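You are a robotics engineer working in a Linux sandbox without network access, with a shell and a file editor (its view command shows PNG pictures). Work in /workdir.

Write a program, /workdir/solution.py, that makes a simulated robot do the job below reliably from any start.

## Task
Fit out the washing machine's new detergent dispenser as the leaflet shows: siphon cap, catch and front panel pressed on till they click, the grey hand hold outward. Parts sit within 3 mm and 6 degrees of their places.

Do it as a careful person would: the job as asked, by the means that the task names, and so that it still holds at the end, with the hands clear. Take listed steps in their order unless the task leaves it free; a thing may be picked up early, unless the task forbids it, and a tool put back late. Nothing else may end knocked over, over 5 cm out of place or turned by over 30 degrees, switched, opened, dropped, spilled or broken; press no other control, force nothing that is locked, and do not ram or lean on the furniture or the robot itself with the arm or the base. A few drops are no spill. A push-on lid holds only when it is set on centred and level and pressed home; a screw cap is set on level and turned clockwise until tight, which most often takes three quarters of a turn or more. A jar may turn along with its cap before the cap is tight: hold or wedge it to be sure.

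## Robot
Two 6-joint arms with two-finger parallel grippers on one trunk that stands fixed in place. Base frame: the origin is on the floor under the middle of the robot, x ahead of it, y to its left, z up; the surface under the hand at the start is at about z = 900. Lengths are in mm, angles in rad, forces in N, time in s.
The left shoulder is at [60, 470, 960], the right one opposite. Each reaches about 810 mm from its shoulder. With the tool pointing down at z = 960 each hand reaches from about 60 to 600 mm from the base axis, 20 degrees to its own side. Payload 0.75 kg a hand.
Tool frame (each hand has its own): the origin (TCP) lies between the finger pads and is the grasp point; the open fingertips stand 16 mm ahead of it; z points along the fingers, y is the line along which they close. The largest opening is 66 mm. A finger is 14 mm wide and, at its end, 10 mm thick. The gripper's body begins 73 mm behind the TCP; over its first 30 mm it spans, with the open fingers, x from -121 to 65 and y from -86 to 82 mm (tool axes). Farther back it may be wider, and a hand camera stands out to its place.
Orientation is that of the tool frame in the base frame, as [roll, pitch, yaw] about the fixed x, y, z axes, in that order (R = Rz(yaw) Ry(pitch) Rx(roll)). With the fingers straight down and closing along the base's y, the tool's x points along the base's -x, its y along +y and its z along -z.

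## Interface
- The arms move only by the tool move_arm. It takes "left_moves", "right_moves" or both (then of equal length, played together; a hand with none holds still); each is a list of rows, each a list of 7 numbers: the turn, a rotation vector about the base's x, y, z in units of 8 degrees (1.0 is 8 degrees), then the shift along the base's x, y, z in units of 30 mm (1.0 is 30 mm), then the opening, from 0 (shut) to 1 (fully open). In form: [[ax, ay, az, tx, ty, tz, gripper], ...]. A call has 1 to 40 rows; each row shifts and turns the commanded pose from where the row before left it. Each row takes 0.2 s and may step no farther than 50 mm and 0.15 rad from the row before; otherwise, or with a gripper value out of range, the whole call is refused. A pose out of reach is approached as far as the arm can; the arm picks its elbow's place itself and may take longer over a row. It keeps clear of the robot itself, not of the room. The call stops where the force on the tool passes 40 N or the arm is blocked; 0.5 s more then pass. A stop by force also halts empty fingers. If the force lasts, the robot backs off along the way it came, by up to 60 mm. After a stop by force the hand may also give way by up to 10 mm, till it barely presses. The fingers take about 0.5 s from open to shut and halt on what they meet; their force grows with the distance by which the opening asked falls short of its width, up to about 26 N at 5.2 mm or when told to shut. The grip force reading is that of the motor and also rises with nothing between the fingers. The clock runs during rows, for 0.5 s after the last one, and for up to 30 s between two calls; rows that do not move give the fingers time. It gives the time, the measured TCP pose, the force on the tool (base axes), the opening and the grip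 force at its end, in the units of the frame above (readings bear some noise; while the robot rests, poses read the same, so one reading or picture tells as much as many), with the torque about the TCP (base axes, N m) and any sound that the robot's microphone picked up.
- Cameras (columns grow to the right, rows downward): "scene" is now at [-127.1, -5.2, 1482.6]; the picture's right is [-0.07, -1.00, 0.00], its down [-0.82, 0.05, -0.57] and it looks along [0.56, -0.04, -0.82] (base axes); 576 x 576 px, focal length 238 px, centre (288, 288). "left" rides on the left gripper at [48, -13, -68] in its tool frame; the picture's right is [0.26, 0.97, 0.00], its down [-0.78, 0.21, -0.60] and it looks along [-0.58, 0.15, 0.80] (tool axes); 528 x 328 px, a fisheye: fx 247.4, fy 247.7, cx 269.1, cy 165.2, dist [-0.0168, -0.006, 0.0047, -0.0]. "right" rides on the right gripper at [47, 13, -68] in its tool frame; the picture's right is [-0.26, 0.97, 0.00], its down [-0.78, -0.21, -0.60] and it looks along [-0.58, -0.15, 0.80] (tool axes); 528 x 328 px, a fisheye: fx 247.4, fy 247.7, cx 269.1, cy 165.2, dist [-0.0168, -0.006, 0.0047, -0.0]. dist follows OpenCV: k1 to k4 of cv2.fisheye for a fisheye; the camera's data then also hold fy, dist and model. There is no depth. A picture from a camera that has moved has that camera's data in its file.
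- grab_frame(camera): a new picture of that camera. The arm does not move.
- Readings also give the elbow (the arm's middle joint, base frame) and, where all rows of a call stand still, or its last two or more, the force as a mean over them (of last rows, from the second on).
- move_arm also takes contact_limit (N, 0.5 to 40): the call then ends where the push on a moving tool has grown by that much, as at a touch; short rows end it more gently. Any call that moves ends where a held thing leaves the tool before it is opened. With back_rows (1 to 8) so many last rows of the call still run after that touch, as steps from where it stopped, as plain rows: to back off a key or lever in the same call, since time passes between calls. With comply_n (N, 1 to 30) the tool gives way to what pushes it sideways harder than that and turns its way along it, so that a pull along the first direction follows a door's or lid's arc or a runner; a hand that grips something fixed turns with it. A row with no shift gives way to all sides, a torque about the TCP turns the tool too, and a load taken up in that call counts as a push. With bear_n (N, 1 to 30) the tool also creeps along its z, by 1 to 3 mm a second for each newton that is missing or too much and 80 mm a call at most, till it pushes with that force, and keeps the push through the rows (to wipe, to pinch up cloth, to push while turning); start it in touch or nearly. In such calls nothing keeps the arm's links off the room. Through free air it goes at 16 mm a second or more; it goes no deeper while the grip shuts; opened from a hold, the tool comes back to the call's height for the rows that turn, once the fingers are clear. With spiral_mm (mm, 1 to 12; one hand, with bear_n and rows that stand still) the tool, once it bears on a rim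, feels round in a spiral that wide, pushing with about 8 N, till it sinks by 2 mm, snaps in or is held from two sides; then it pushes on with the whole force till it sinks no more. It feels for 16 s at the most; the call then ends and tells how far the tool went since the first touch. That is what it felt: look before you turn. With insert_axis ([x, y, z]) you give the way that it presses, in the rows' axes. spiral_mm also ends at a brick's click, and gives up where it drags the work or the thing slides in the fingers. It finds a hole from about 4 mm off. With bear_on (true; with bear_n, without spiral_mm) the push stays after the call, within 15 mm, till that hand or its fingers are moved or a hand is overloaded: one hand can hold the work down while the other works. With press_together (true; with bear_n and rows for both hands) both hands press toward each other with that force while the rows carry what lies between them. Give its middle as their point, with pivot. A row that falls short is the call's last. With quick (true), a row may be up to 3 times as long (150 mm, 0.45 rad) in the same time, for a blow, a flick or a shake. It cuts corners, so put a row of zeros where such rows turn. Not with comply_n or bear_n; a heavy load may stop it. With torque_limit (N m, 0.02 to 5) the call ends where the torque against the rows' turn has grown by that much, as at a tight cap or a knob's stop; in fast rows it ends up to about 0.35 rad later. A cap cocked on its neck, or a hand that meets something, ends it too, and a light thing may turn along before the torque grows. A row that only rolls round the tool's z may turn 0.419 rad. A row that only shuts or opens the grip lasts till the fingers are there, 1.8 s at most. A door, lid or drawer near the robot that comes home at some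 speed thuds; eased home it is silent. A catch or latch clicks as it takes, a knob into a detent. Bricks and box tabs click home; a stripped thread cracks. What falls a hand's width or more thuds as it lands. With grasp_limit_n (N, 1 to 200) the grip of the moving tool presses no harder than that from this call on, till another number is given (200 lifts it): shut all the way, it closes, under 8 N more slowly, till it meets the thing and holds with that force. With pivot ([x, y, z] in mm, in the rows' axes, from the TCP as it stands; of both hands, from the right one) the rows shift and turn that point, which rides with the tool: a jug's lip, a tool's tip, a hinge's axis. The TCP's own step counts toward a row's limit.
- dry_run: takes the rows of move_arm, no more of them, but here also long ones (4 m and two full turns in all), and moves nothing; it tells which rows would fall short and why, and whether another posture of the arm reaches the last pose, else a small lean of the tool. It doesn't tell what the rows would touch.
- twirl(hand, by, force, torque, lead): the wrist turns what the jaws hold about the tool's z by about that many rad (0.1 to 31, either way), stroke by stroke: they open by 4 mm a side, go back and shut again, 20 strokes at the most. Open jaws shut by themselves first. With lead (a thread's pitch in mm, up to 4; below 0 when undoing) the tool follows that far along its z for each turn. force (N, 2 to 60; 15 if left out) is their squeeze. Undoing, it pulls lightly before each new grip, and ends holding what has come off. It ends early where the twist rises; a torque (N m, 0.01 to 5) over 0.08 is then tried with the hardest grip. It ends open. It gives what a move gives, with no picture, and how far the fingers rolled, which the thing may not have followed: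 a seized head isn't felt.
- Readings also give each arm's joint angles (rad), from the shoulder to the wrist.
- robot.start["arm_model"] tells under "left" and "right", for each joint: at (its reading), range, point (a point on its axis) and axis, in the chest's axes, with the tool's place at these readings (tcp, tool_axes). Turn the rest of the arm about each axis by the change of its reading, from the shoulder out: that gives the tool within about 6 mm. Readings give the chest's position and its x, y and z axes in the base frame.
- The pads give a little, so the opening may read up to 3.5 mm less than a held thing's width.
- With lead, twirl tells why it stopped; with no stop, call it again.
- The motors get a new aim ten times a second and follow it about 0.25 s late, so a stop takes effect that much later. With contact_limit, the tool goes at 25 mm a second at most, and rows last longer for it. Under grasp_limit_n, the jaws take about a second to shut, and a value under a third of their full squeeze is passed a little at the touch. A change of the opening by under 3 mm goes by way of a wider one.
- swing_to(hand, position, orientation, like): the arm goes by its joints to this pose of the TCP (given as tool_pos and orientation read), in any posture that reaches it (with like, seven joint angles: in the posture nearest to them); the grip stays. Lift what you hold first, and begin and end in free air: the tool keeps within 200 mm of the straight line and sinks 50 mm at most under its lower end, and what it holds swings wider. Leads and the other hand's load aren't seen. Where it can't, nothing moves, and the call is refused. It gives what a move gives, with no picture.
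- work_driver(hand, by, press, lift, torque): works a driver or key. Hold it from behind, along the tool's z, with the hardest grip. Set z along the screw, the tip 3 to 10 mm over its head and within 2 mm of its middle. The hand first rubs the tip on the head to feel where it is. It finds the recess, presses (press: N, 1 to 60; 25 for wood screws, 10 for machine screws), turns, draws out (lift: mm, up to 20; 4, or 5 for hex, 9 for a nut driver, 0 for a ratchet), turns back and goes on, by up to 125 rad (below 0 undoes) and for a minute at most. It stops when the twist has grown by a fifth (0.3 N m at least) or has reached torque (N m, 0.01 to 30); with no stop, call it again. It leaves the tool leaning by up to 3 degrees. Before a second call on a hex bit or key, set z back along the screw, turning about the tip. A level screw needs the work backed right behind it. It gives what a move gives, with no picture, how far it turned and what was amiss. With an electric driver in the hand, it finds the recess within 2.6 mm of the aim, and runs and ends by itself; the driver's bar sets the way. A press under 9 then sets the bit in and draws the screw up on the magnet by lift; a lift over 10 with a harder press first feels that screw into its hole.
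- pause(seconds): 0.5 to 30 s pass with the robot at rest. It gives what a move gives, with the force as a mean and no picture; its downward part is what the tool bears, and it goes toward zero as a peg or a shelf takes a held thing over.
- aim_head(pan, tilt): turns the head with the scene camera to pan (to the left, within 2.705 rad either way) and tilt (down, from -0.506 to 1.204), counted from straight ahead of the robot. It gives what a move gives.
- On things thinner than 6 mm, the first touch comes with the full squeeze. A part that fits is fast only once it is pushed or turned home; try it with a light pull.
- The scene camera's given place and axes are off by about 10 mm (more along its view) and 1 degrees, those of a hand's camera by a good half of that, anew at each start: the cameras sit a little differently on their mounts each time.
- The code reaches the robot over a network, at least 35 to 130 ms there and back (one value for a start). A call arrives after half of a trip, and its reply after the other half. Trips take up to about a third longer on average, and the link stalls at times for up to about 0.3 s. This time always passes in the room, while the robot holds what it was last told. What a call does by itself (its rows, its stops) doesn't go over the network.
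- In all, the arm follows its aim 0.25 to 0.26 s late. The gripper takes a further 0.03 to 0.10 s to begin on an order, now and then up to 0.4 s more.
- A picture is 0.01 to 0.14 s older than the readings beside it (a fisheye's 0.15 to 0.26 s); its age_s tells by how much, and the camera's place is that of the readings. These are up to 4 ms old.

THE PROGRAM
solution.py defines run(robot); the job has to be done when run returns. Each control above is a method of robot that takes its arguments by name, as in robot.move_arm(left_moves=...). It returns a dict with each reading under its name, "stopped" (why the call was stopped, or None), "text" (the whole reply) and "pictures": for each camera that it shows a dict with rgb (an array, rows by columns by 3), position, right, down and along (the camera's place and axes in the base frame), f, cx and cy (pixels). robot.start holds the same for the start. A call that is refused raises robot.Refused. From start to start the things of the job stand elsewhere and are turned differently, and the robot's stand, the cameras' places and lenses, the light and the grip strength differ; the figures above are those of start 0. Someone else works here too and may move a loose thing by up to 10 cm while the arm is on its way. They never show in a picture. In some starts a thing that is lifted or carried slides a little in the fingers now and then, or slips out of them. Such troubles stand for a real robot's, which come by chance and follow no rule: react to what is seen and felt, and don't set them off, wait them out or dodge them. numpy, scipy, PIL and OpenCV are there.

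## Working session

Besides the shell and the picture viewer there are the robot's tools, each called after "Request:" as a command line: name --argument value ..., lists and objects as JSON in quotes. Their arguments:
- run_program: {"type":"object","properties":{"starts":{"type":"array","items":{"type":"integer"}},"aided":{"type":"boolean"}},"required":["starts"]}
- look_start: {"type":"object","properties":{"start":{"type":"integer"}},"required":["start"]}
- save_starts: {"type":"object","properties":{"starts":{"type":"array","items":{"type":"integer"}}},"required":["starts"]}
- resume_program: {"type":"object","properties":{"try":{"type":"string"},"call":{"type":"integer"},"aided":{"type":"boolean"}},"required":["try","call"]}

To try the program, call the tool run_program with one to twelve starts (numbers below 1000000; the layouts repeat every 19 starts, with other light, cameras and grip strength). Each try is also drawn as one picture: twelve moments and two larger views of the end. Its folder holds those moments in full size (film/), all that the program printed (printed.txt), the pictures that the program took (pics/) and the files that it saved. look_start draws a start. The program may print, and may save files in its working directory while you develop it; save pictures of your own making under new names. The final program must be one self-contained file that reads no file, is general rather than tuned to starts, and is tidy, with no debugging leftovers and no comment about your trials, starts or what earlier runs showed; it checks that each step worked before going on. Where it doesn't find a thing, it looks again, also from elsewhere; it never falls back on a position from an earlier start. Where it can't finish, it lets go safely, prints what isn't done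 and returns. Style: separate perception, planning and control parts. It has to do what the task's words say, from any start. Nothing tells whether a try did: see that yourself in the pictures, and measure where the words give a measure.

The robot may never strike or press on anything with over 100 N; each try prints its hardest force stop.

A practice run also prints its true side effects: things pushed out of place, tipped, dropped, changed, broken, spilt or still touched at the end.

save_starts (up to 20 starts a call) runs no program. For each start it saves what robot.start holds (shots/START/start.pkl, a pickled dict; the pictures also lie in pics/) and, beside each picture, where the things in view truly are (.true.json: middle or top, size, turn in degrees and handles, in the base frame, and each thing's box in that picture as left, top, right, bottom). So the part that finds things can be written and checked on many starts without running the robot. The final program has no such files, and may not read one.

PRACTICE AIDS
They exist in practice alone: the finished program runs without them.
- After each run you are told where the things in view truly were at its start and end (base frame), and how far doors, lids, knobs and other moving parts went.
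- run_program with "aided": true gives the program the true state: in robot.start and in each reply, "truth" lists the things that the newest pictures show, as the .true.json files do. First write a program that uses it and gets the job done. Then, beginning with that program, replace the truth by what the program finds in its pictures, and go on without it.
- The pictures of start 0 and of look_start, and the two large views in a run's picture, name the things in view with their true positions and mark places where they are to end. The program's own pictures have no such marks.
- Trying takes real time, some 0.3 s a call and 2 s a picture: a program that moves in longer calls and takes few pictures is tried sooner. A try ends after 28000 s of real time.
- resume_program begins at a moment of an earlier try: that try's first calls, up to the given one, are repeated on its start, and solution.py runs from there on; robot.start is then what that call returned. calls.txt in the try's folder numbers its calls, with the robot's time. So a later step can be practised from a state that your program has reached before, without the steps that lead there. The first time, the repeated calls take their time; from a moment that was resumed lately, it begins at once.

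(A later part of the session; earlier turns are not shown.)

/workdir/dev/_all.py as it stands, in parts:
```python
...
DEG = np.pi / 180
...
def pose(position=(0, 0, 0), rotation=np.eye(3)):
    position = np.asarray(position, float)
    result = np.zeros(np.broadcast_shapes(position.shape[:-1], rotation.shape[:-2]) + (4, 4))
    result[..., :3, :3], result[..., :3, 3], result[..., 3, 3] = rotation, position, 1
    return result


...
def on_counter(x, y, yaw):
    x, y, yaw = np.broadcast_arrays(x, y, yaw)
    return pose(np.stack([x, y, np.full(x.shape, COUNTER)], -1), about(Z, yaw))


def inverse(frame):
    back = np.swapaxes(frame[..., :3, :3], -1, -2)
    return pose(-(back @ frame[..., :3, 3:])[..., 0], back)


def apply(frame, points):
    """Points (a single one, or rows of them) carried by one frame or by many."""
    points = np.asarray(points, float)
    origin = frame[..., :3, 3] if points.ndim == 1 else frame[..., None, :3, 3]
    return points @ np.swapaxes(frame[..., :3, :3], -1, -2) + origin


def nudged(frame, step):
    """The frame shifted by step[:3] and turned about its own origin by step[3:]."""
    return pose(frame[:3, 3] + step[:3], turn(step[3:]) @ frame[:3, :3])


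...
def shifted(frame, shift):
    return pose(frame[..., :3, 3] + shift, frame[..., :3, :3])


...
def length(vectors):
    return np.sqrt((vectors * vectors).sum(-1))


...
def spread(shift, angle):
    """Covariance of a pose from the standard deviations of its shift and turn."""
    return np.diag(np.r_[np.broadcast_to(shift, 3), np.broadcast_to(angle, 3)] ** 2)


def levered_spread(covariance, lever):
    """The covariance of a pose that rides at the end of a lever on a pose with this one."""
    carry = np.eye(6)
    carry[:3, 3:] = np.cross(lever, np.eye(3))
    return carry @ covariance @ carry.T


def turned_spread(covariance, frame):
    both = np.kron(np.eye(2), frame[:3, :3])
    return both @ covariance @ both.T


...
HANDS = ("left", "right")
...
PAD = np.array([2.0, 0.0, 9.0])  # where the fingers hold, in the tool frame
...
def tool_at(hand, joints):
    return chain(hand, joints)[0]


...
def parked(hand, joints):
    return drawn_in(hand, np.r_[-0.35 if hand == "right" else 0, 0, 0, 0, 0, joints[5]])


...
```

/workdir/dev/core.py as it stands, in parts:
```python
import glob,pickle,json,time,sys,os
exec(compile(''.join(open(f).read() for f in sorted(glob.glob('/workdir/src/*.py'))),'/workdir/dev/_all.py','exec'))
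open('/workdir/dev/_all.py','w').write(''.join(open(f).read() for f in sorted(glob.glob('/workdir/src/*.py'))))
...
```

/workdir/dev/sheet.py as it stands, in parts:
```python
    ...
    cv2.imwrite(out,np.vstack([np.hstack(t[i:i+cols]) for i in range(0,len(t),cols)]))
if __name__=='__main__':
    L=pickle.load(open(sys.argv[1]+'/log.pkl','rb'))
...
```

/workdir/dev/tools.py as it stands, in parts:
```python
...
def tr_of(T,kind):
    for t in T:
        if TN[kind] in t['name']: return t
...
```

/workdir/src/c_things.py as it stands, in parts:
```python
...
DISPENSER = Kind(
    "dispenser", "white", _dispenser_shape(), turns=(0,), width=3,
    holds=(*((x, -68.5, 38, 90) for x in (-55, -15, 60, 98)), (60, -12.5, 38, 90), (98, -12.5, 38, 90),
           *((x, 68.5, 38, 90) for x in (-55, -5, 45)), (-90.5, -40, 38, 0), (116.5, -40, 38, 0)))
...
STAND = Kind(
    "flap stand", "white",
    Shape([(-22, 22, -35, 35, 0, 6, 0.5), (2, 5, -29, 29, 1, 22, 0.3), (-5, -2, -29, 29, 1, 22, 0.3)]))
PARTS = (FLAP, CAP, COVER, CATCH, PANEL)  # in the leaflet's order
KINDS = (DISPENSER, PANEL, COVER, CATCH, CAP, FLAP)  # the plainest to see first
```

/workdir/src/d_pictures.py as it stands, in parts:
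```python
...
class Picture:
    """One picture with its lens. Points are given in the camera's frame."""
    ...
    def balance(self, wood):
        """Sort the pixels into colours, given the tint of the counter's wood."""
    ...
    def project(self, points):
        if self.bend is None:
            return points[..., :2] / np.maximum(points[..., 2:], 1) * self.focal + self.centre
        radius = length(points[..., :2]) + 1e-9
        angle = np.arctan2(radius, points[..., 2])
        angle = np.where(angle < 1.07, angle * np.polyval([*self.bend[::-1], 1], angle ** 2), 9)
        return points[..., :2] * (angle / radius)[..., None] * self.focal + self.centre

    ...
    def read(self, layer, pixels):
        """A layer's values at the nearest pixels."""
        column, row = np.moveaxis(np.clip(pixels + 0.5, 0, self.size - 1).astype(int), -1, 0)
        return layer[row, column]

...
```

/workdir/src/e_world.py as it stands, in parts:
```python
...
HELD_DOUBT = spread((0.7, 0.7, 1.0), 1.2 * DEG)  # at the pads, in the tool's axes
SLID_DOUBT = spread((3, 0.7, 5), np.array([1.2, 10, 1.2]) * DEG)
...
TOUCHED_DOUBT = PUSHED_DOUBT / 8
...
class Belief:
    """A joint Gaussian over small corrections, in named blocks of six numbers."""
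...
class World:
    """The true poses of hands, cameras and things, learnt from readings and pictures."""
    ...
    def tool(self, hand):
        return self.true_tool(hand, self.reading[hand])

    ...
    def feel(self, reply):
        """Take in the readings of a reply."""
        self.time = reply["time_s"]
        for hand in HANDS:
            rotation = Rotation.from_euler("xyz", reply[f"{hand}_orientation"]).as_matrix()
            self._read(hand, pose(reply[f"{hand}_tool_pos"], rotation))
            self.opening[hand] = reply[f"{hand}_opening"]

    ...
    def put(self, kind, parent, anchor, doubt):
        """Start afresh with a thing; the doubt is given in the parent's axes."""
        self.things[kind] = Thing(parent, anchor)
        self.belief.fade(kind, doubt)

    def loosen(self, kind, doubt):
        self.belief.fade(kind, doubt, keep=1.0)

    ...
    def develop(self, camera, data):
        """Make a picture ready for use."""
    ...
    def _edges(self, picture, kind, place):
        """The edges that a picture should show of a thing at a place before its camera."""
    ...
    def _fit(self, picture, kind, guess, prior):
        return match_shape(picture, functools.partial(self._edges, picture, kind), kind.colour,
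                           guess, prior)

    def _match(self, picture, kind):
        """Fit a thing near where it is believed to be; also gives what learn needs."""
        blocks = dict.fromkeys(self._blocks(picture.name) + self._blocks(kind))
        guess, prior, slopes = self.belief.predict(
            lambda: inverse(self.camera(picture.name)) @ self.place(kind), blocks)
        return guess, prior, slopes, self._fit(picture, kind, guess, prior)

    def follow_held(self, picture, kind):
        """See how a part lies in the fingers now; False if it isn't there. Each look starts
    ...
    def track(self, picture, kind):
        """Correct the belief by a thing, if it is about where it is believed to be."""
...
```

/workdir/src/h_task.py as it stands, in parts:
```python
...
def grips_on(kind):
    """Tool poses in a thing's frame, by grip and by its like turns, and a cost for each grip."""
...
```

View /workdir/view/p.png

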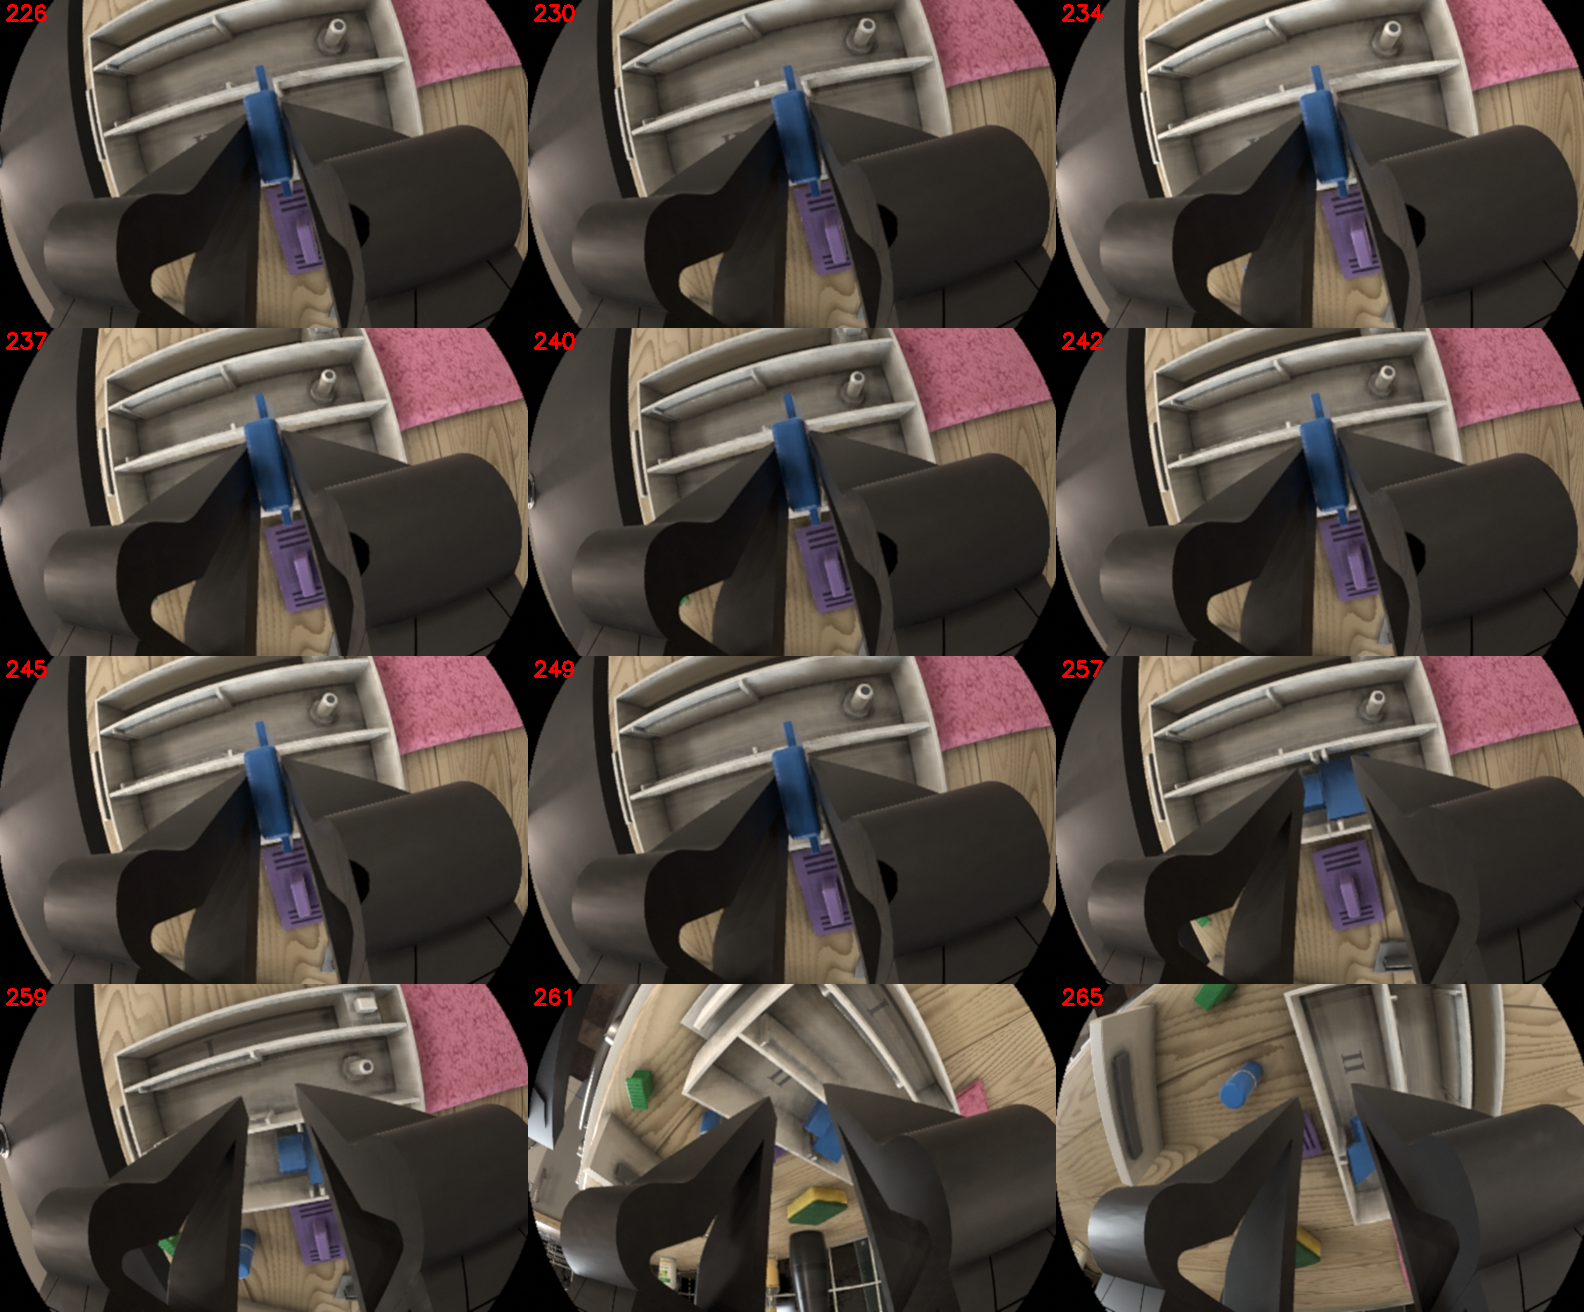

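```bash
cd /workdir; cat dev/core.py; cat > dev/off1.py <<'E'
"""off1.py RUN_startN x y yaw kind pic...: offline fit of the dispenser and the held part"""
import sys,json,glob,pickle
src=''.join(open(f).read() for f in sorted(glob.glob('/workdir/src/*.py'))); exec(src); np.set_printoptions(suppress=True,precision=1)
run_,x,y,yaw,kn=sys.argv[1:6]; kind=next(k for k in PARTS if k.name.startswith(kn))
start=pickle.load(open(glob.glob('/workdir/shots/*/start.pkl')[0],'rb'))
w=World(start)
def load(n):
    f=glob.glob(f'/workdir/runs/{run_}/pics/{n:03d}_*.png')[0]; d=json.load(open(f[:-3]+'json')); d['rgb']=cv2.imread(f)[...,::-1].copy(); return f.split('_')[-1][:-4],d
w.opening['right']=66
f0=glob.glob(f'/workdir/runs/{run_}/pics/000_right.png')[0]; d=json.load(open(f0[:-3]+'json')); d['rgb']=cv2.imread(f0)[...,::-1].copy(); w.develop('right',d)
for f in sorted(glob.glob(f'/workdir/runs/{run_}/pics/*_right.png'))[1:4]: w.develop(*load(int(f.split('/')[-1][:3])))
w.opening['right']=kind.width-0.7
P=on_counter(float(x),float(y),float(yaw)*DEG); w.put(DISPENSER,None,P,spread((4,4,.4),(.003,.003,.03)))
ims=[]
for n in map(int,sys.argv[6:]):
    h,d=load(n); p=w.develop(h,d); w.loosen(DISPENSER,TOUCHED_DOUBT)
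    if kind not in w.things:
        g=grips_on(kind)[0].reshape(-1,4,4); want=inverse(P@pose(kind.seat))@w.tool(h)
        g=g[np.abs(g[:,:3,:3]-want[:3,:3]).sum((1,2)).argmin()]; w.put(kind,h,inverse(g),HELD_DOUBT); print('lean',np.arccos(-g[2,2])/DEG)
    *pr,m=w._match(p,DISPENSER); w.track(p,DISPENSER); w.follow_held(p,kind)
    rel=inverse(m.place)@w.last.place
    print(n,'disp q',round(m.quality,2),'s',round(m.surprise),'part q',round(w.last.quality,2),w.last.count,'foot-seat',rel[:3,3]-kind.seat,'rot',Rotation.from_matrix(rel[:3,:3]).as_euler('xyz',degrees=True),'tool',w.reading[h][:3,3])
    im=cv2.resize(d['rgb'][...,::-1],None,fx=3,fy=3,interpolation=cv2.INTER_CUBIC)
    for k,pl,c in ((DISPENSER,m.place,(0,0,255)),(kind,w.last.place,(0,255,0))):
        for u in p.project(apply(pl,w._edges(p,k,pl).point)): cv2.circle(im,(int(3*u[0]+1),int(3*u[1]+1)),1,c,-1)
    im=im[60:660,560:1060].copy(); cv2.putText(im,str(n),(5,20),0,0.7,(0,0,255),2); ims.append(im)
ims=ims[-6:]
while len(ims)%3: ims.append(0*ims[0])
cv2.imwrite('/workdir/view/p.png',np.vstack([np.hstack(ims[i:i+3]) for i in range(0,len(ims),3)]))
E
python3 dev/off1.py 033_start65 431 -87 1 flap 218 221 226 230 234 237 240 242 245 249
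```

```text
import glob,pickle,json,time,sys,os
exec(compile(''.join(open(f).read() for f in sorted(glob.glob('/workdir/src/*.py'))),'/workdir/dev/_all.py','exec'))
open('/workdir/dev/_all.py','w').write(''.join(open(f).read() for f in sorted(glob.glob('/workdir/src/*.py'))))
exec(open('/workdir/dev/tools.py').read())
lean 24.000000000000004
218 disp q 0.87 s 0 part q 0.6 118 foot-seat [ 2.9  6.4 74.8] rot [-0.6  2.4 -0.3] tool [ 469.6 -124.7 1032.9]
221 disp q 0.89 s 2 part q 0.59 117 foot-seat [ 2.2  2.6 56.7] rot [ 0.9 -0.1  0.2] tool [ 465.3 -130.7 1015.2]
226 disp q 0.89 s 1 part q 0.65 114 foot-seat [ 1.3  1.2 46.6] rot [-0.7 -0.5 -0.2] tool [ 464.  -131.2 1005.5]
230 disp q 0.88 s 0 part q 0.62 113 foot-seat [ 0.8  0.6 46.4] rot [-0.1 -0.4 -0.2] tool [ 463.3 -132.4 1005.2]
234 disp q 0.88 s 0 part q 0.59 122 foot-seat [ 0.4  3.  44.8] rot [0.3 2.3 0.3] tool [ 465.5 -130.3 1003.8]
237 disp q 0.89 s 1 part q 0.58 123 foot-seat [ 0.2  3.3 63.7] rot [ 7.3 -1.1 -0.3] tool [ 463.  -136.6 1022.4]
240 disp q 0.9 s 1 part q 0.58 122 foot-seat [-0.1  4.3 65.8] rot [ 8.5  0.  -0.5] tool [ 464.3 -136.5 1024.2]
242 disp q 0.87 s 0 part q 0.59 123 foot-seat [ 0.4  5.  62.7] rot [ 0.4 -0.3  0.9] tool [ 463.9 -128.1 1021.1]
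245 disp q 0.87 s 0 part q 0.6 122 foot-seat [ 1.5  5.2 61.9] rot [ 0.3 -0.6  0.7] tool [ 464.5 -127.7 1020.6]
249 disp q 0.89 s 1 part q 0.58 123 foot-seat [ 0.6  6.3 47.4] rot [-0.1  0.9  0.4] tool [ 464.7 -126.4 1006.4]
```

View /workdir/view/p.png

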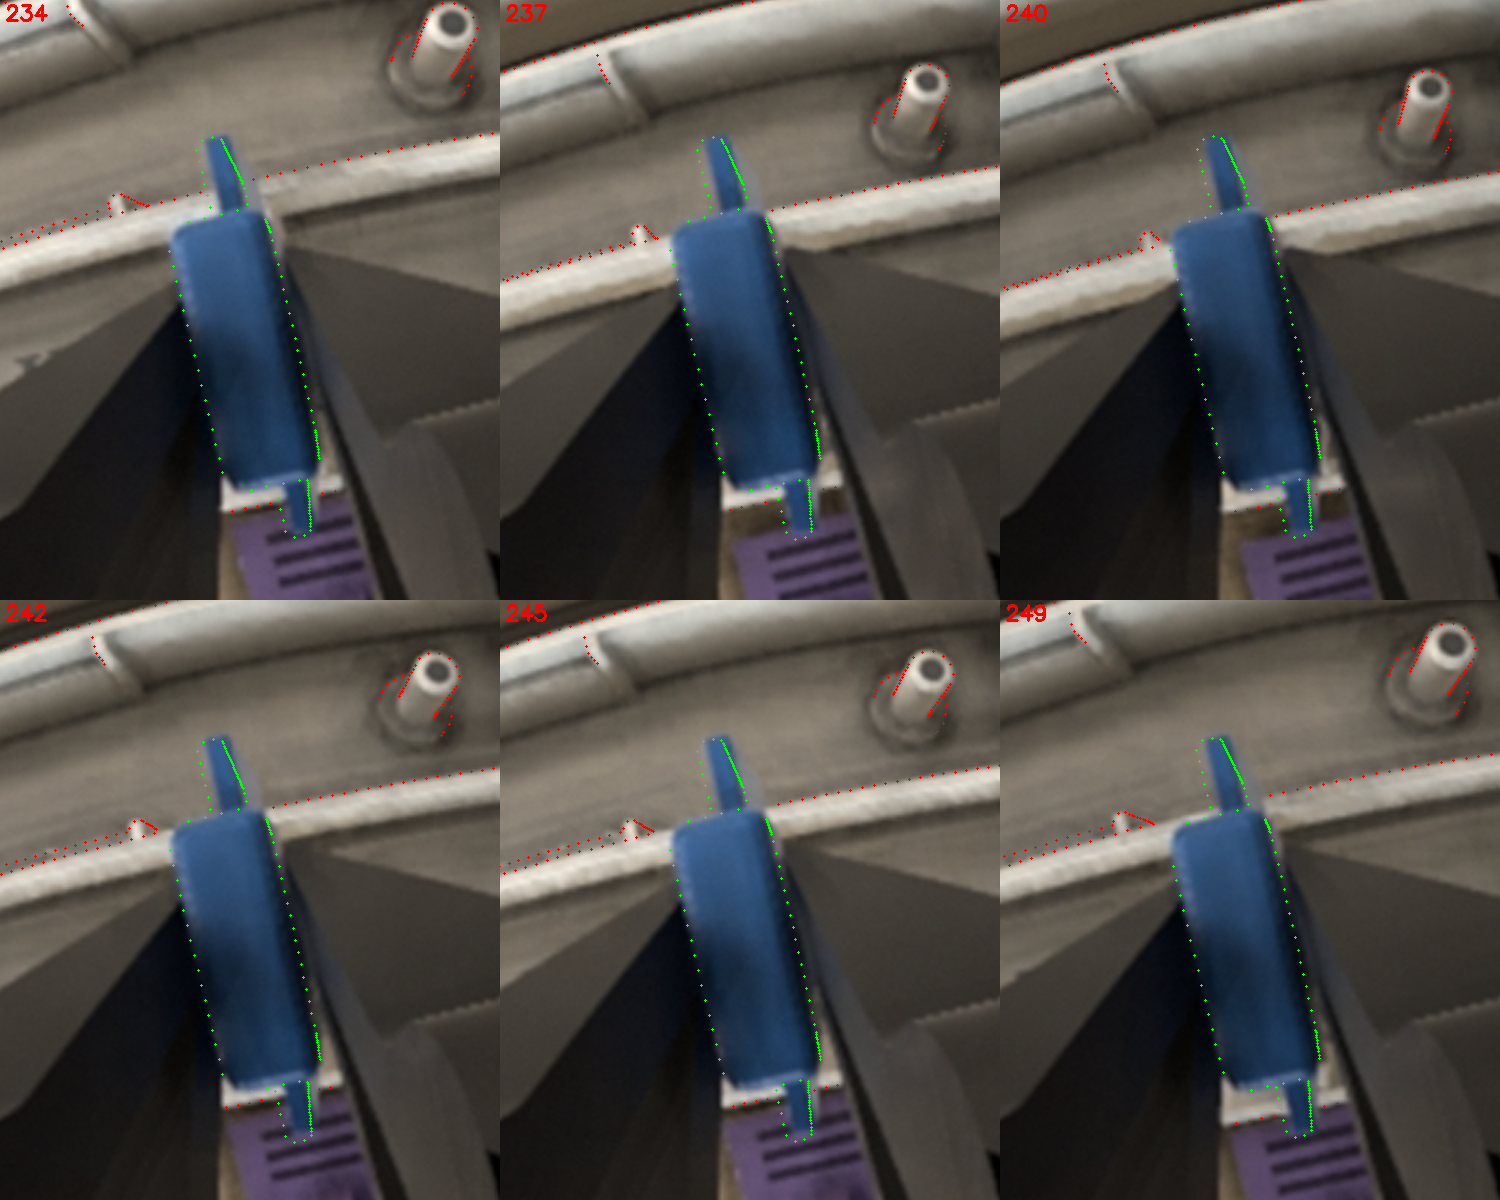

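```bash
cd /workdir; cat dev/replay.py | cut -c1-220; cat dev/tools.py | cut -c1-200; cat dev/slides.py | cut -c1-200; ls runs/*/events.pkl | wc -l;  ls runs/*/events.pkl | cut -d/ -f2 | tr '\n' ' '
```

```text
"""replay.py RUN [-p a,b,c (calls to draw)] [-l last] [-z zoom box] [-x extra.py]: feeds recorded events to the present perception."""
import sys,glob
args=sys.argv[1:]; RUN='/workdir/runs/'+args[0]; opt=lambda k,d=None: args[args.index(k)+1] if k in args else d
src=''.join(open(f).read() for f in sorted(glob.glob('/workdir/src/*.py')))
src=src.replace('def run(robot)','def job(robot)')+'\nimport sys,glob\n'+open('/workdir/dev/tools.py').read()+'\n'+open('/workdir/dev/harness.py').read()
open('/workdir/dev/_all.py','w').write(src); exec(compile(src,'/workdir/dev/_all.py','exec'))
def fat(r):
    r=dict(r)
    if 'pictures' in r: r['pictures']={c:{**p,'rgb':cv2.imdecode(p['rgb'],1)} for c,p in r['pictures'].items()}
    return r
L=pickle.load(open(RUN+'/log.pkl','rb')); EV=pickle.load(open(RUN+'/events.pkl','rb'))
DRAW=[int(x) for x in opt('-p','').split(',') if x]; LAST=int(opt('-l',max(DRAW,default=10**6))); ims={}
def PICS(W,pic,kind,ma):
    if REC.n in DRAW:
        sc=float(opt('-s',2.6)); im=overlay(W,pic,sc,flip=False); b=[int(int(v)*sc) for v in opt('-b','120,0,400,260').split(',')]; im=im[b[1]:b[3],b[0]:b[2]].copy()
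        cv2.putText(im,f'{REC.n} {kind} q={ma.quality:.2f}',(4,16),0,.55,(0,255,255),2); ims[REC.n]=im
class Fake: Refused=RuntimeError; start=fat(L[0][2])
Recorder.slim=lambda s,r:None; REC=Recorder(Fake); _hook(); BY={k.name:k for k in (*KINDS,STAND)}; P={}; W=World.__new__(World)
def dec(a,first):
    if a[0]=='K': return BY[a[1]]
    if a[0]=='P': return P[a[1],a[2]]
    if a[0]=='R': r=fat(L[REC.n][2]); return r['pictures'][first] if isinstance(first,str) else r
    if a[0]=='D': return {dec(k,None):v for k,v in a[1]}
    return a[1]
if opt('-x'): exec(open(opt('-x')).read())
for n,name,a,k in EV:
    if n>LAST: break
    while REC.n<n: REC.n+=1; REC.note(L[REC.n][0],L[REC.n][2])
    if name=='say': say('#',a[0]); continue
    a=[dec(x,a[0][1] if name=='develop' else None) for x in a]
    if name in('track','locate') and a[1] not in W.things: continue
    r=getattr(W,name)(*a,**k)
    if name=='develop': P[r.name,r.n]=r
if ims: grid(list(ims.values()),'/workdir/view/a.png',int(opt('-c',3 if len(ims)>4 else 2)))
if 'after' in globals(): after()
np.set_printoptions(suppress=True,precision=2,linewidth=190)
K6=np.array([1,1,1,57.3,57.3,57.3])
TN={DISPENSER:'white detergent',PANEL:'front panel',COVER:'softener cover',CATCH:'release catch',FLAP:'liquid flap',CAP:'siphon cap',STAND:'flap stand'}
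def tr_of(T,kind):
    for t in T:
        if TN[kind] in t['name']: return t
def tr_pose(t,kind):
    if 'yaw' not in t: return None
    return pose([*t['centre'][:2],t['foot_top_z'][0]],about(Z,t['yaw']*DEG))@pose((4,0,0) if kind is PANEL else (0,0,0))
def tr_err(W,T,kind):
    t=tr_of(T,kind)
    if t is None or kind not in W.things: return None
    a,b=tr_pose(t,kind),W.place(kind); per=360/len(kind.turns); dy=((yaw_of(b)-yaw_of(a))/DEG+per/2)%per-per/2
    return np.r_[apply(b,kind.shape.middle*(1,1,kind is not DISPENSER))-[*t['centre'][:2],900 if kind is DISPENSER else (2*t['centre'][2]+sum(t['foot_top_z']))/4],0 if kind is CAP else dy]
def shot_things(n):
    T={}
    for f in glob.glob(f'/workdir/shots/{n}/pics/*.true.json'):
        for t in json.load(open(f))['things']: T[t['name']]=t
    return list(T.values())
COLS={DISPENSER:(0,0,255),PANEL:(0,140,255),STAND:(0,255,255)}
def overlay(W,pic,sc=2,flip=None,raw=None,text=''):
    rgb=pic.rgb if raw is None else raw
    im=cv2.resize(np.ascontiguousarray(rgb[:,:,::-1]).clip(0,255).astype(np.uint8),None,fx=sc,fy=sc,interpolation=cv2.INTER_CUBIC); cam=W.camera(pic.name)
    def dots(uv,col):
        for u in uv[pic.shows(uv,0)]: cv2.circle(im,(int(round((u[0]+.5)*sc-.5)),int(round((u[1]+.5)*sc-.5))),0 if sc<1.5 else 1,col,-1)
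    for k in W.things:
        T=inverse(cam)@W.place(k); e=k.shape.edges_from(inverse(T)[:3,3]); P=apply(T,e.point); P=P[~W.hidden(pic.name,cam[:3,3],apply(cam,P),k)]
        dots(pic.project(P),COLS.get(k,(0,255,255) if k is COVER else (0,0,255)))
    for h in HANDS: dots(pic.project(apply(inverse(cam)@W.tool(h),finger_edges(W.opening[h]).point[::2])),(0,255,0))
    if flip if flip is not None else (pic.name!='scene' and cam[2,1]>0): im=np.ascontiguousarray(im[::-1,::-1])
    cv2.putText(im,text,(4,16),0,.55,(0,0,0),3); cv2.putText(im,text,(4,16),0,.55,(0,255,255),1); return im
def grid(t,out,cols=2):
    H=max(a.shape[0] for a in t);Wd=max(a.shape[1] for a in t)
    t=[np.pad(a,((0,H-a.shape[0]),(0,Wd-a.shape[1]),(0,0))) for a in t]
    while len(t)%cols: t.append(np.zeros_like(t[0]))
    cv2.imwrite(out,np.vstack([np.hstack(t[i:i+cols]) for i in range(0,len(t),cols)]))
import pickle,numpy as np,sys,glob,os
from scipy.spatial.transform import Rotation
np.set_printoptions(suppress=True,precision=0,linewidth=200)
NM={'flap':'liquid flap','cap':'siphon','cover':'softener','catch':'release catch','panel':'front panel'}
for pat in sys.argv[1:]:
 for f in sorted(glob.glob(f'/workdir/runs/{pat}*/log.pkl')):
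  L=pickle.load(open(f,'rb')); last=L[0][2]; prev={}; out=[]; picks=0; first={}; shut={'left':False,'right':False}; n=0
  for i,(nm,k,r) in enumerate(L):
    if nm=='move_arm':
        last=r; h='right' if 'right_moves' in k else 'left'; s=k[h+'_moves'][-1][6]==0
        if s and not shut[h] and r[h+'_opening']>5: picks+=1
        shut[h]=s
        if not s: prev.pop(h,None)
        if s and len(k[h+'_moves'])==3 and not np.any(np.array(k[h+'_moves'])[:,:6]): first[h]=True
    elif nm=='grab_frame' and k['camera']!='scene':
        h=k['camera']
        p=np.array(last[h+'_tool_pos']); R=Rotation.from_euler('xyz',last[h+'_orientation']).as_matrix()
        c=[(np.linalg.norm(np.array(t['centre'])-p),key,t) for t in r.get('truth',[]) for key,v in NM.items() if v in t['name'] and 'centre' in t]
        if not c: continue
        d,key,t=min(c,key=lambda x:x[0])
        if d>70: continue
        loc=R.T@(np.array(t['centre'])-p); img=r['pictures'][h]
        if shut[h] and h in prev and prev[h][0]==key:
            dd=R@(loc-prev[h][1])
            if dd[2]<-3.5: out.append(f"{i}{'^' if first.get(h) else ':'}{key}{-dd[2]:.0f}/{np.linalg.norm(dd):.0f}")
            first[h]=False
        prev[h]=(key,loc,t.get('tilt',0))
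  print(f.split('/')[-2],picks,' '.join(out)[:400])
45
010_start1 011_start29 011_start8 012_start1 013_start1 014_start0 014_start1 015_start0 016_start0 017_start0 018_start0 018_start22 019_start38 019_start39 019_start40 019_start41 019_start42 019_start43 020_start44 020_start45 020_start46 020_start47 020_start48 020_start49 020_start50 020_start51 020_start52 020_start53 029_start54 029_start55 029_start56 029_start57 029_start58 029_start59 029_start60 029_start61 031_start54 031_start55 031_start57 031_start59 031_start60 031_start63 031_start64 032_start62 032_start63 
```

```bash
cd /workdir; cat > dev/held1.py <<'E'
"""held1.py RUN...: collects the looks at held parts into /tmp/held/RUN.pkl"""
import sys,os
exec(open('/workdir/dev/core.py').read()); os.makedirs('/tmp/held',exist_ok=True); BY={k.name:k for k in (*KINDS,STAND)}
def fat(r):
    r=dict(r)
    if 'pictures' in r: r['pictures']={c:{**p,'rgb':cv2.imdecode(p['rgb'],1)} for c,p in r['pictures'].items()}
    return r
for run_ in sys.argv[1:]:
    L=pickle.load(open(f'/workdir/runs/{run_}/log.pkl','rb')); EV=pickle.load(open(f'/workdir/runs/{run_}/events.pkl','rb'))
    W=World(fat(L[0][2])); held={}; out=[]; lastT={}; pick=0; wood={}
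    w0=World._wood_tint
    def wt(s,p): wood[p.name]=w0(s,p); return wood[p.name]
    World._wood_tint=wt
    for n,name,a,k in EV:
        if name=='feel': W.feel(L[n][2])
        if name=='develop' and a[0][1]!='scene':
            h=a[0][1]; r=L[n][2]; p=W.develop(h,fat(r)['pictures'][h])
            for kd in PARTS:
                t=tr_of(r.get('truth',[]),kd)
                if t and 'centre' in t:
                    loc=apply(inverse(W.reading[h]),np.array(t['centre']))
                    if h in held and held[h][0] is kd:
                        out.append(dict(run=run_,n=n,hand=h,kind=kd.name,pick=held[h][3],anchor=held[h][1],data=r['pictures'][h],wood=wood[h],opening=W.opening[h],
                            mount=nudged(W.mount[h],W.belief['mount',h]),reading=W.reading[h],slid=loc-held[h][2],tilt=t.get('tilt',0)))
                    lastT[kd]=loc
        if name=='attach' and a[0][1]!='dispenser': pick+=1; held[a[1][1]]=(BY[a[0][1]],inverse(a[2][1]),lastT[BY[a[0][1]]],pick)
        if name in('detach','forget'): held={h:v for h,v in held.items() if v[0].name!=a[0][1]}
    World._wood_tint=w0
    pickle.dump(out,open(f'/tmp/held/{run_}.pkl','wb')); print(run_,len(out),flush=True)
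E
R=$(ls runs/0{19,20,29,31,32}*/events.pkl | cut -d/ -f2); echo $R | tr ' ' '\n' | OMP_NUM_THREADS=1 OPENBLAS_NUM_THREADS=1 timeout 550 xargs -P2 -n17 python3 dev/held1.py 2>&1 | tr '\n' ';' | cut -c1-1200
```

```text
019_start38 32;029_start55 32;019_start39 54;Traceback (most recent call last):;  File "/workdir/dev/held1.py", line 9, in <module>;    L=pickle.load(open(f'/workdir/runs/{run_}/log.pkl','rb')); EV=pickle.load(open(f'/workdir/runs/{run_}/events.pkl','rb'));                  ~~~~^^^^^^^^^^^^^^^^^^^^^^^^^^^^^^^^^^^^^^;FileNotFoundError: [Errno 2] No such file or directory: '/workdir/runs/019_start40/log.pkl';029_start56 34;029_start57 35;029_start58 27;029_start59 8;029_start60 9;029_start61 34;031_start54 60;031_start55 53;031_start57 36;031_start59 27;031_start60 113;031_start63 127;031_start64 73;032_start62 35;032_start63 93;
```

```bash
cd /workdir; R=$(ls runs/0{19,20}*/log.pkl | cut -d/ -f2 | grep -v "start3[89]"); echo $R | tr ' ' '\n' | OMP_NUM_THREADS=1 OPENBLAS_NUM_THREADS=1 timeout 550 xargs -P2 -n6 python3 dev/held1.py 2>&1 | tr '\n' ';' | cut -c1-600
cat > dev/held2.py <<'E'
"""held2.py part-of-4 : fits all hypotheses on the collected looks (first 3 of each pick and each look after a true slide)"""
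exec(open('/workdir/dev/core.py').read()); BY={k.name:k for k in (*KINDS,STAND)}
def world_for(s):
    W=World.__new__(World); h=s['hand']; W.belief=Belief([(w,x) for w in("joints","play","mount") for x in HANDS]+["scene",STAND,*KINDS])
    W.things={}; W.reading={x:tool_at(x,parked(x,np.zeros(6))) for x in HANDS}; W.reading[h]=s['reading']; W.opening={x:s['opening'] for x in HANDS}; W.mount={h:s['mount']}
    k=BY[s['kind']]; W.put(k,h,s['anchor'],HELD_DOUBT)
    d=s['data']; p=Picture(h,{**d,'rgb':cv2.imdecode(d['rgb'],1)}); p.balance(s['wood']); return W,p,k
def samples():
    out=[]
    for f in sorted(glob.glob('/tmp/held/0*.pkl')):
        cnt={}; last={}
        for s in pickle.load(open(f,'rb')):
            c=cnt[s['pick']]=cnt.get(s['pick'],0)+1
            if c in (1,2,4,9): out.append(s)
    return out
if __name__=='__main__':
    S=samples(); part=int(sys.argv[1]); res=[]
    for s in S[part::2]:
        W,p,k=world_for(s); h=s['hand']; ft=inverse(s['mount']); fits=[]
        for doubt,sunk in ((HELD_DOUBT,0),(SLID_DOUBT,0),(SLID_DOUBT,18)):
            a=shifted(s['anchor'],-sunk*s['reading'][2,:3]); m=W._fit(p,k,ft@a,turned_spread(levered_spread(doubt,a[:3,3]-PAD),ft)); fits.append((m.place,m.quality,m.surprise,m.count))
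        res.append((s,fits))
    pickle.dump(res,open(f'/tmp/held/fits{part}.pk','wb')); print(len(res))
E
export OMP_NUM_THREADS=1 OPENBLAS_NUM_THREADS=1; time (python3 dev/held2.py 0 & sleep 2; python3 dev/held2.py 1; wait)
```

```text
020_start47 58;019_start41 108;020_start48 48;019_start42 48;019_start43 57;020_start49 195;020_start44 120;020_start50 126;020_start45 175;020_start51 95;020_start52 32;020_start46 77;020_start53 63;
304
304
real	2m37.493s
user	4m59.205s
sys	0m2.527s
```

```bash
cd /workdir; cat > dev/held3.py <<'E'
__name__='x'; exec(open('/workdir/dev/held2.py').read())
res=pickle.load(open('/tmp/held/fits0.pk','rb'))+pickle.load(open('/tmp/held/fits1.pk','rb')); res.sort(key=lambda r:(r[0]['run'],r[0]['n']))
rows=[]
for s,fits in res:
    k=BY[s['kind']]; mid=k.shape.middle; c0=apply(s['anchor'],mid)
    errs=[length(apply(s['mount']@f[0],mid)-c0-s['slid']) for f in fits]; mer=[f[1]-0.002*f[2] for f in fits]
    sl=[length(apply(s['mount']@f[0],mid)-c0) for f in fits]
    pick=0
    if mer[0]<0.8 or fits[0][2]>5:
        j=1
        if mer[1]<0.6 and mer[2]>mer[1]: j=2
        if mer[j]>max(mer[0]+0.04,0.5): pick=j
    rows.append((s['run'],s['n'],s['kind'],length(s['slid']),pick,np.array(errs),np.array(mer),np.array(sl)))
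print(len(rows),'looks; picks',np.bincount([r[4] for r in rows]))
for k in PARTS:
    R=[r for r in rows if r[2]==k.name]; q=np.array([r[6][0] for r in R if r[3]<3.5]); print(k,len(R),'unslid merit pct',np.percentile(q,[0,5,25,50,75]).round(2),'err',np.percentile([r[5][r[4]] for r in R],[50,90,100]).round(1))
print('bad or near bad:')
for r in rows:
    e=r[5]; danger=[j for j in (1,2) if e[j]>e.min()+3 and r[6][j]>r[6][e.argmin()]-0.02]
    if e[r[4]]>e.min()+2.5 or danger or r[3]>7: print(r[0],r[1],r[2][:5],'slid %.0f'%r[3],'pick',r[4],'err',e.round(0),'merit',r[6].round(2),'moved',r[7].round(0))
E
python3 dev/held3.py | cut -c1-150 | head -80
```

```text
608 looks; picks [518  89   1]
flap 106 unslid merit pct [0.6  0.69 0.74 0.78 0.82] err [ 2.7  6.2 10.1]
siphon cap 121 unslid merit pct [0.52 0.55 0.7  0.75 0.81] err [ 2.7  6.  12.2]
cover 115 unslid merit pct [0.75 0.77 0.84 0.87 0.89] err [ 2.7  8.7 10.6]
catch 112 unslid merit pct [0.6  0.71 0.77 0.81 0.84] err [ 2.5  7.2 10.3]
front panel 154 unslid merit pct [0.63 0.68 0.75 0.8  0.83] err [ 3.2  8.5 19.4]
bad or near bad:
019_start38 25 front slid 8 pick 0 err [8. 8. 8.] merit [0.73 0.73 0.7 ] moved [1. 1. 1.]
019_start38 54 front slid 5 pick 0 err [4. 6. 3.] merit [0.77 0.77 0.76] moved [1. 1. 4.]
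019_start38 201 front slid 1 pick 0 err [1. 3. 4.] merit [0.75 0.75 0.73] moved [1. 3. 5.]
019_start38 204 front slid 9 pick 0 err [ 9.  9. 11.] merit [0.79 0.83 0.79] moved [3. 3. 4.]
019_start38 211 front slid 10 pick 0 err [ 9.  9. 11.] merit [0.8  0.83 0.81] moved [3. 3. 4.]
019_start39 175 cover slid 14 pick 1 err [13.  3.  3.] merit [0.59 0.9  0.91] moved [ 2. 14. 15.]
019_start39 181 cover slid 14 pick 1 err [14.  2.  2.] merit [0.59 0.89 0.91] moved [ 2. 14. 15.]
019_start41 82 flap slid 1 pick 0 err [1. 2. 7.] merit [0.68 0.69 0.69] moved [0. 0. 6.]
019_start41 84 flap slid 2 pick 0 err [2. 2. 6.] merit [0.74 0.74 0.73] moved [0. 0. 6.]
019_start41 96 flap slid 2 pick 0 err [1. 1. 6.] merit [0.73 0.72 0.71] moved [0. 0. 6.]
019_start41 112 flap slid 2 pick 0 err [2. 2. 5.] merit [0.72 0.73 0.74] moved [0. 0. 6.]
019_start41 420 front slid 4 pick 0 err [ 3.  9. 11.] merit [0.8  0.84 0.81] moved [1. 7. 9.]
019_start41 426 front slid 4 pick 0 err [ 4. 10. 12.] merit [0.8  0.84 0.8 ] moved [ 1.  8. 10.]
019_start42 28 cover slid 16 pick 1 err [11. 11. 11.] merit [0.8  0.9  0.89] moved [6. 7. 7.]
019_start42 49 front slid 10 pick 0 err [10. 10. 10.] merit [0.84 0.84 0.8 ] moved [0. 1. 1.]
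019_start42 84 flap slid 8 pick 0 err [9. 9. 9.] merit [0.79 0.8  0.77] moved [2. 2. 1.]
019_start42 91 flap slid 8 pick 0 err [8. 8. 8.] merit [0.81 0.82 0.78] moved [2. 2. 1.]
019_start42 111 sipho slid 1 pick 1 err [2. 3. 9.] merit [0.54 0.62 0.55] moved [1. 3. 9.]
019_start42 172 cover slid 7 pick 0 err [7. 7. 7.] merit [0.87 0.88 0.83] moved [1. 1. 1.]
019_start42 180 cover slid 8 pick 0 err [7. 7. 7.] merit [0.89 0.9  0.85] moved [1. 1. 1.]
019_start42 263 front slid 13 pick 0 err [13. 13. 14.] merit [0.79 0.8  0.78] moved [0. 0. 1.]
019_start42 268 front slid 15 pick 0 err [15. 15. 15.] merit [0.81 0.81 0.78] moved [0. 1. 2.]
019_start42 284 front slid 15 pick 0 err [15. 15. 15.] merit [0.8  0.8  0.78] moved [0. 0. 2.]
019_start43 64 front slid 5 pick 1 err [5. 7. 8.] merit [0.74 0.8  0.78] moved [2. 5. 6.]
020_start44 48 front slid 1 pick 0 err [1. 4. 9.] merit [0.78 0.78 0.76] moved [ 0.  5. 10.]
020_start44 50 front slid 9 pick 1 err [5. 5. 8.] merit [0.67 0.8  0.79] moved [5. 7. 8.]
020_start44 101 flap slid 3 pick 0 err [4. 4. 9.] merit [0.8  0.8  0.78] moved [0. 1. 8.]
020_start44 411 cover slid 7 pick 0 err [7. 7. 7.] merit [0.9  0.91 0.89] moved [3. 4. 4.]
020_start45 791 catch slid 8 pick 0 err [7. 7. 7.] merit [0.8  0.81 0.77] moved [2. 2. 2.]
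020_start45 802 catch slid 8 pick 0 err [7. 7. 7.] merit [0.81 0.81 0.77] moved [2. 2. 2.]
020_start45 833 catch slid 8 pick 0 err [7. 8. 8.] merit [0.81 0.82 0.78] moved [2. 2. 2.]
020_start46 118 front slid 8 pick 0 err [ 8.  8. 10.] merit [0.86 0.86 0.82] moved [1. 1. 2.]
020_start46 165 flap slid 10 pick 1 err [9. 4. 3.] merit [0.52 0.8  0.82] moved [3. 7. 9.]
020_start46 182 flap slid 10 pick 1 err [8. 4. 4.] merit [0.67 0.76 0.76] moved [3. 7. 9.]
020_start46 221 flap slid 10 pick 1 err [9. 4. 3.] merit [0.55 0.73 0.74] moved [ 2.  7. 10.]
020_start46 504 front slid 3 pick 0 err [4. 5. 1.] merit [0.86 0.86 0.79] moved [0. 1. 3.]
020_start49 60 flap slid 13 pick 1 err [11.  9.  9.] merit [0.71 0.86 0.86] moved [3. 7. 8.]
020_start49 72 flap slid 14 pick 1 err [11. 10. 10.] merit [0.69 0.85 0.85] moved [3. 7. 7.]
020_start49 83 flap slid 14 pick 1 err [11. 10. 10.] merit [0.7  0.84 0.84] moved [3. 7. 7.]
020_start49 143 cover slid 8 pick 1 err [7. 9. 9.] merit [0.71 0.87 0.87] moved [4. 8. 8.]
020_start49 153 cover slid 7 pick 1 err [7. 9. 9.] merit [0.69 0.87 0.86] moved [3. 8. 8.]
020_start49 189 catch slid 7 pick 0 err [8. 8. 9.] merit [0.73 0.76 0.71] moved [2. 3. 2.]
020_start49 198 catch slid 7 pick 1 err [8. 9. 8.] merit [0.68 0.74 0.65] moved [2. 3. 2.]
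020_start49 211 catch slid 7 pick 1 err [8. 9. 9.] merit [0.68 0.75 0.71] moved [2. 3. 3.]
020_start49 304 front slid 16 pick 1 err [13.  9.  6.] merit [0.67 0.75 0.68] moved [ 4.  8. 10.]
020_start49 311 front slid 17 pick 2 err [15. 11.  7.] merit [0.61 0.56 0.65] moved [ 4.  7. 10.]
020_start49 335 front slid 17 pick 0 err [14. 10.  7.] merit [0.64 0.57 0.54] moved [ 4.  8. 13.]
020_start50 27 front slid 11 pick 1 err [8. 7. 7.] merit [0.77 0.83 0.82] moved [4. 6. 6.]
020_start50 81 flap slid 16 pick 1 err [15.  4.  3.] merit [0.54 0.89 0.9 ] moved [ 1. 14. 16.]
020_start50 188 cover slid 12 pick 1 err [10.  9.  9.] merit [0.83 0.88 0.87] moved [3. 5. 5.]
020_start50 199 cover slid 13 pick 1 err [11. 10. 10.] merit [0.84 0.89 0.87] moved [4. 5. 5.]
020_start50 225 cover slid 13 pick 1 err [11.  9.  9.] merit [0.78 0.9  0.88] moved [1. 5. 5.]
020_start50 336 front slid 8 pick 0 err [10. 12. 14.] merit [0.77 0.8  0.77] moved [2. 3. 7.]
020_start50 344 front slid 8 pick 0 err [ 9. 11. 17.] merit [0.8  0.82 0.6 ] moved [2. 3. 9.]
020_start50 360 front slid 8 pick 0 err [ 9. 11. 17.] merit [0.8  0.82 0.59] moved [ 2.  3. 10.]
020_start51 151 sipho slid 11 pick 1 err [11. 11. 10.] merit [0.62 0.69 0.64] moved [2. 2. 4.]
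020_start51 156 sipho slid 11 pick 1 err [11. 11. 10.] merit [0.62 0.67 0.6 ] moved [2. 2. 3.]
020_start51 176 sipho slid 11 pick 1 err [11. 11. 17.] merit [0.6  0.65 0.41] moved [ 2.  2. 17.]
020_start53 211 catch slid 8 pick 0 err [7. 7. 7.] merit [0.8  0.81 0.77] moved [2. 2. 2.]
020_start53 226 catch slid 7 pick 1 err [6. 6. 6.] merit [0.72 0.81 0.76] moved [2. 2. 2.]
029_start55 22 front slid 2 pick 0 err [2. 3. 7.] merit [0.79 0.78 0.77] moved [1. 1. 6.]
029_start56 24 front slid 13 pick 0 err [13. 13. 10.] merit [0.74 0.72 0.71] moved [2. 3. 6.]
029_start56 50 sipho slid 12 pick 0 err [12. 13. 12.] merit [0.77 0.8  0.75] moved [2. 1. 2.]
029_start56 69 catch slid 9 pick 0 err [10. 11. 10.] merit [0.83 0.83 0.81] moved [2. 2. 2.]
029_start56 89 front slid 9 pick 1 err [6. 6. 8.] merit [0.78 0.88 0.82] moved [5. 7. 8.]
029_start56 188 cover slid 15 pick 1 err [19.  8.  8.] merit [0.62 0.91 0.91] moved [ 4. 10. 10.]
029_start56 194 cover slid 14 pick 1 err [13.  8.  8.] merit [0.65 0.89 0.89] moved [ 2. 11. 11.]
029_start56 214 catch slid 8 pick 0 err [10. 10. 19.] merit [0.8  0.82 0.38] moved [ 3.  3. 20.]
029_start56 222 catch slid 8 pick 0 err [10. 10. 10.] merit [0.78 0.81 0.76] moved [3. 3. 3.]
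029_start56 244 front slid 20 pick 1 err [20. 18. 18.] merit [0.68 0.89 0.87] moved [ 5. 10. 12.]
029_start56 249 front slid 21 pick 1 err [20. 19. 19.] merit [0.69 0.89 0.89] moved [ 5. 10. 11.]
029_start57 65 flap slid 7 pick 0 err [6. 6. 7.] merit [0.86 0.87 0.87] moved [2. 2. 3.]
029_start57 77 flap slid 12 pick 1 err [9. 6. 5.] merit [0.72 0.83 0.82] moved [ 4.  8. 11.]
```

Request:
save_starts --starts '[65,68,71]'

```text
shots/65: start.pkl, pics/000_scene.true.json, pics/000_right.true.json, pics/000_left.true.json
shots/68: start.pkl, pics/000_scene.true.json, pics/000_right.true.json, pics/000_left.true.json
shots/71: start.pkl, pics/000_scene.true.json, pics/000_right.true.json, pics/000_left.true.json
```

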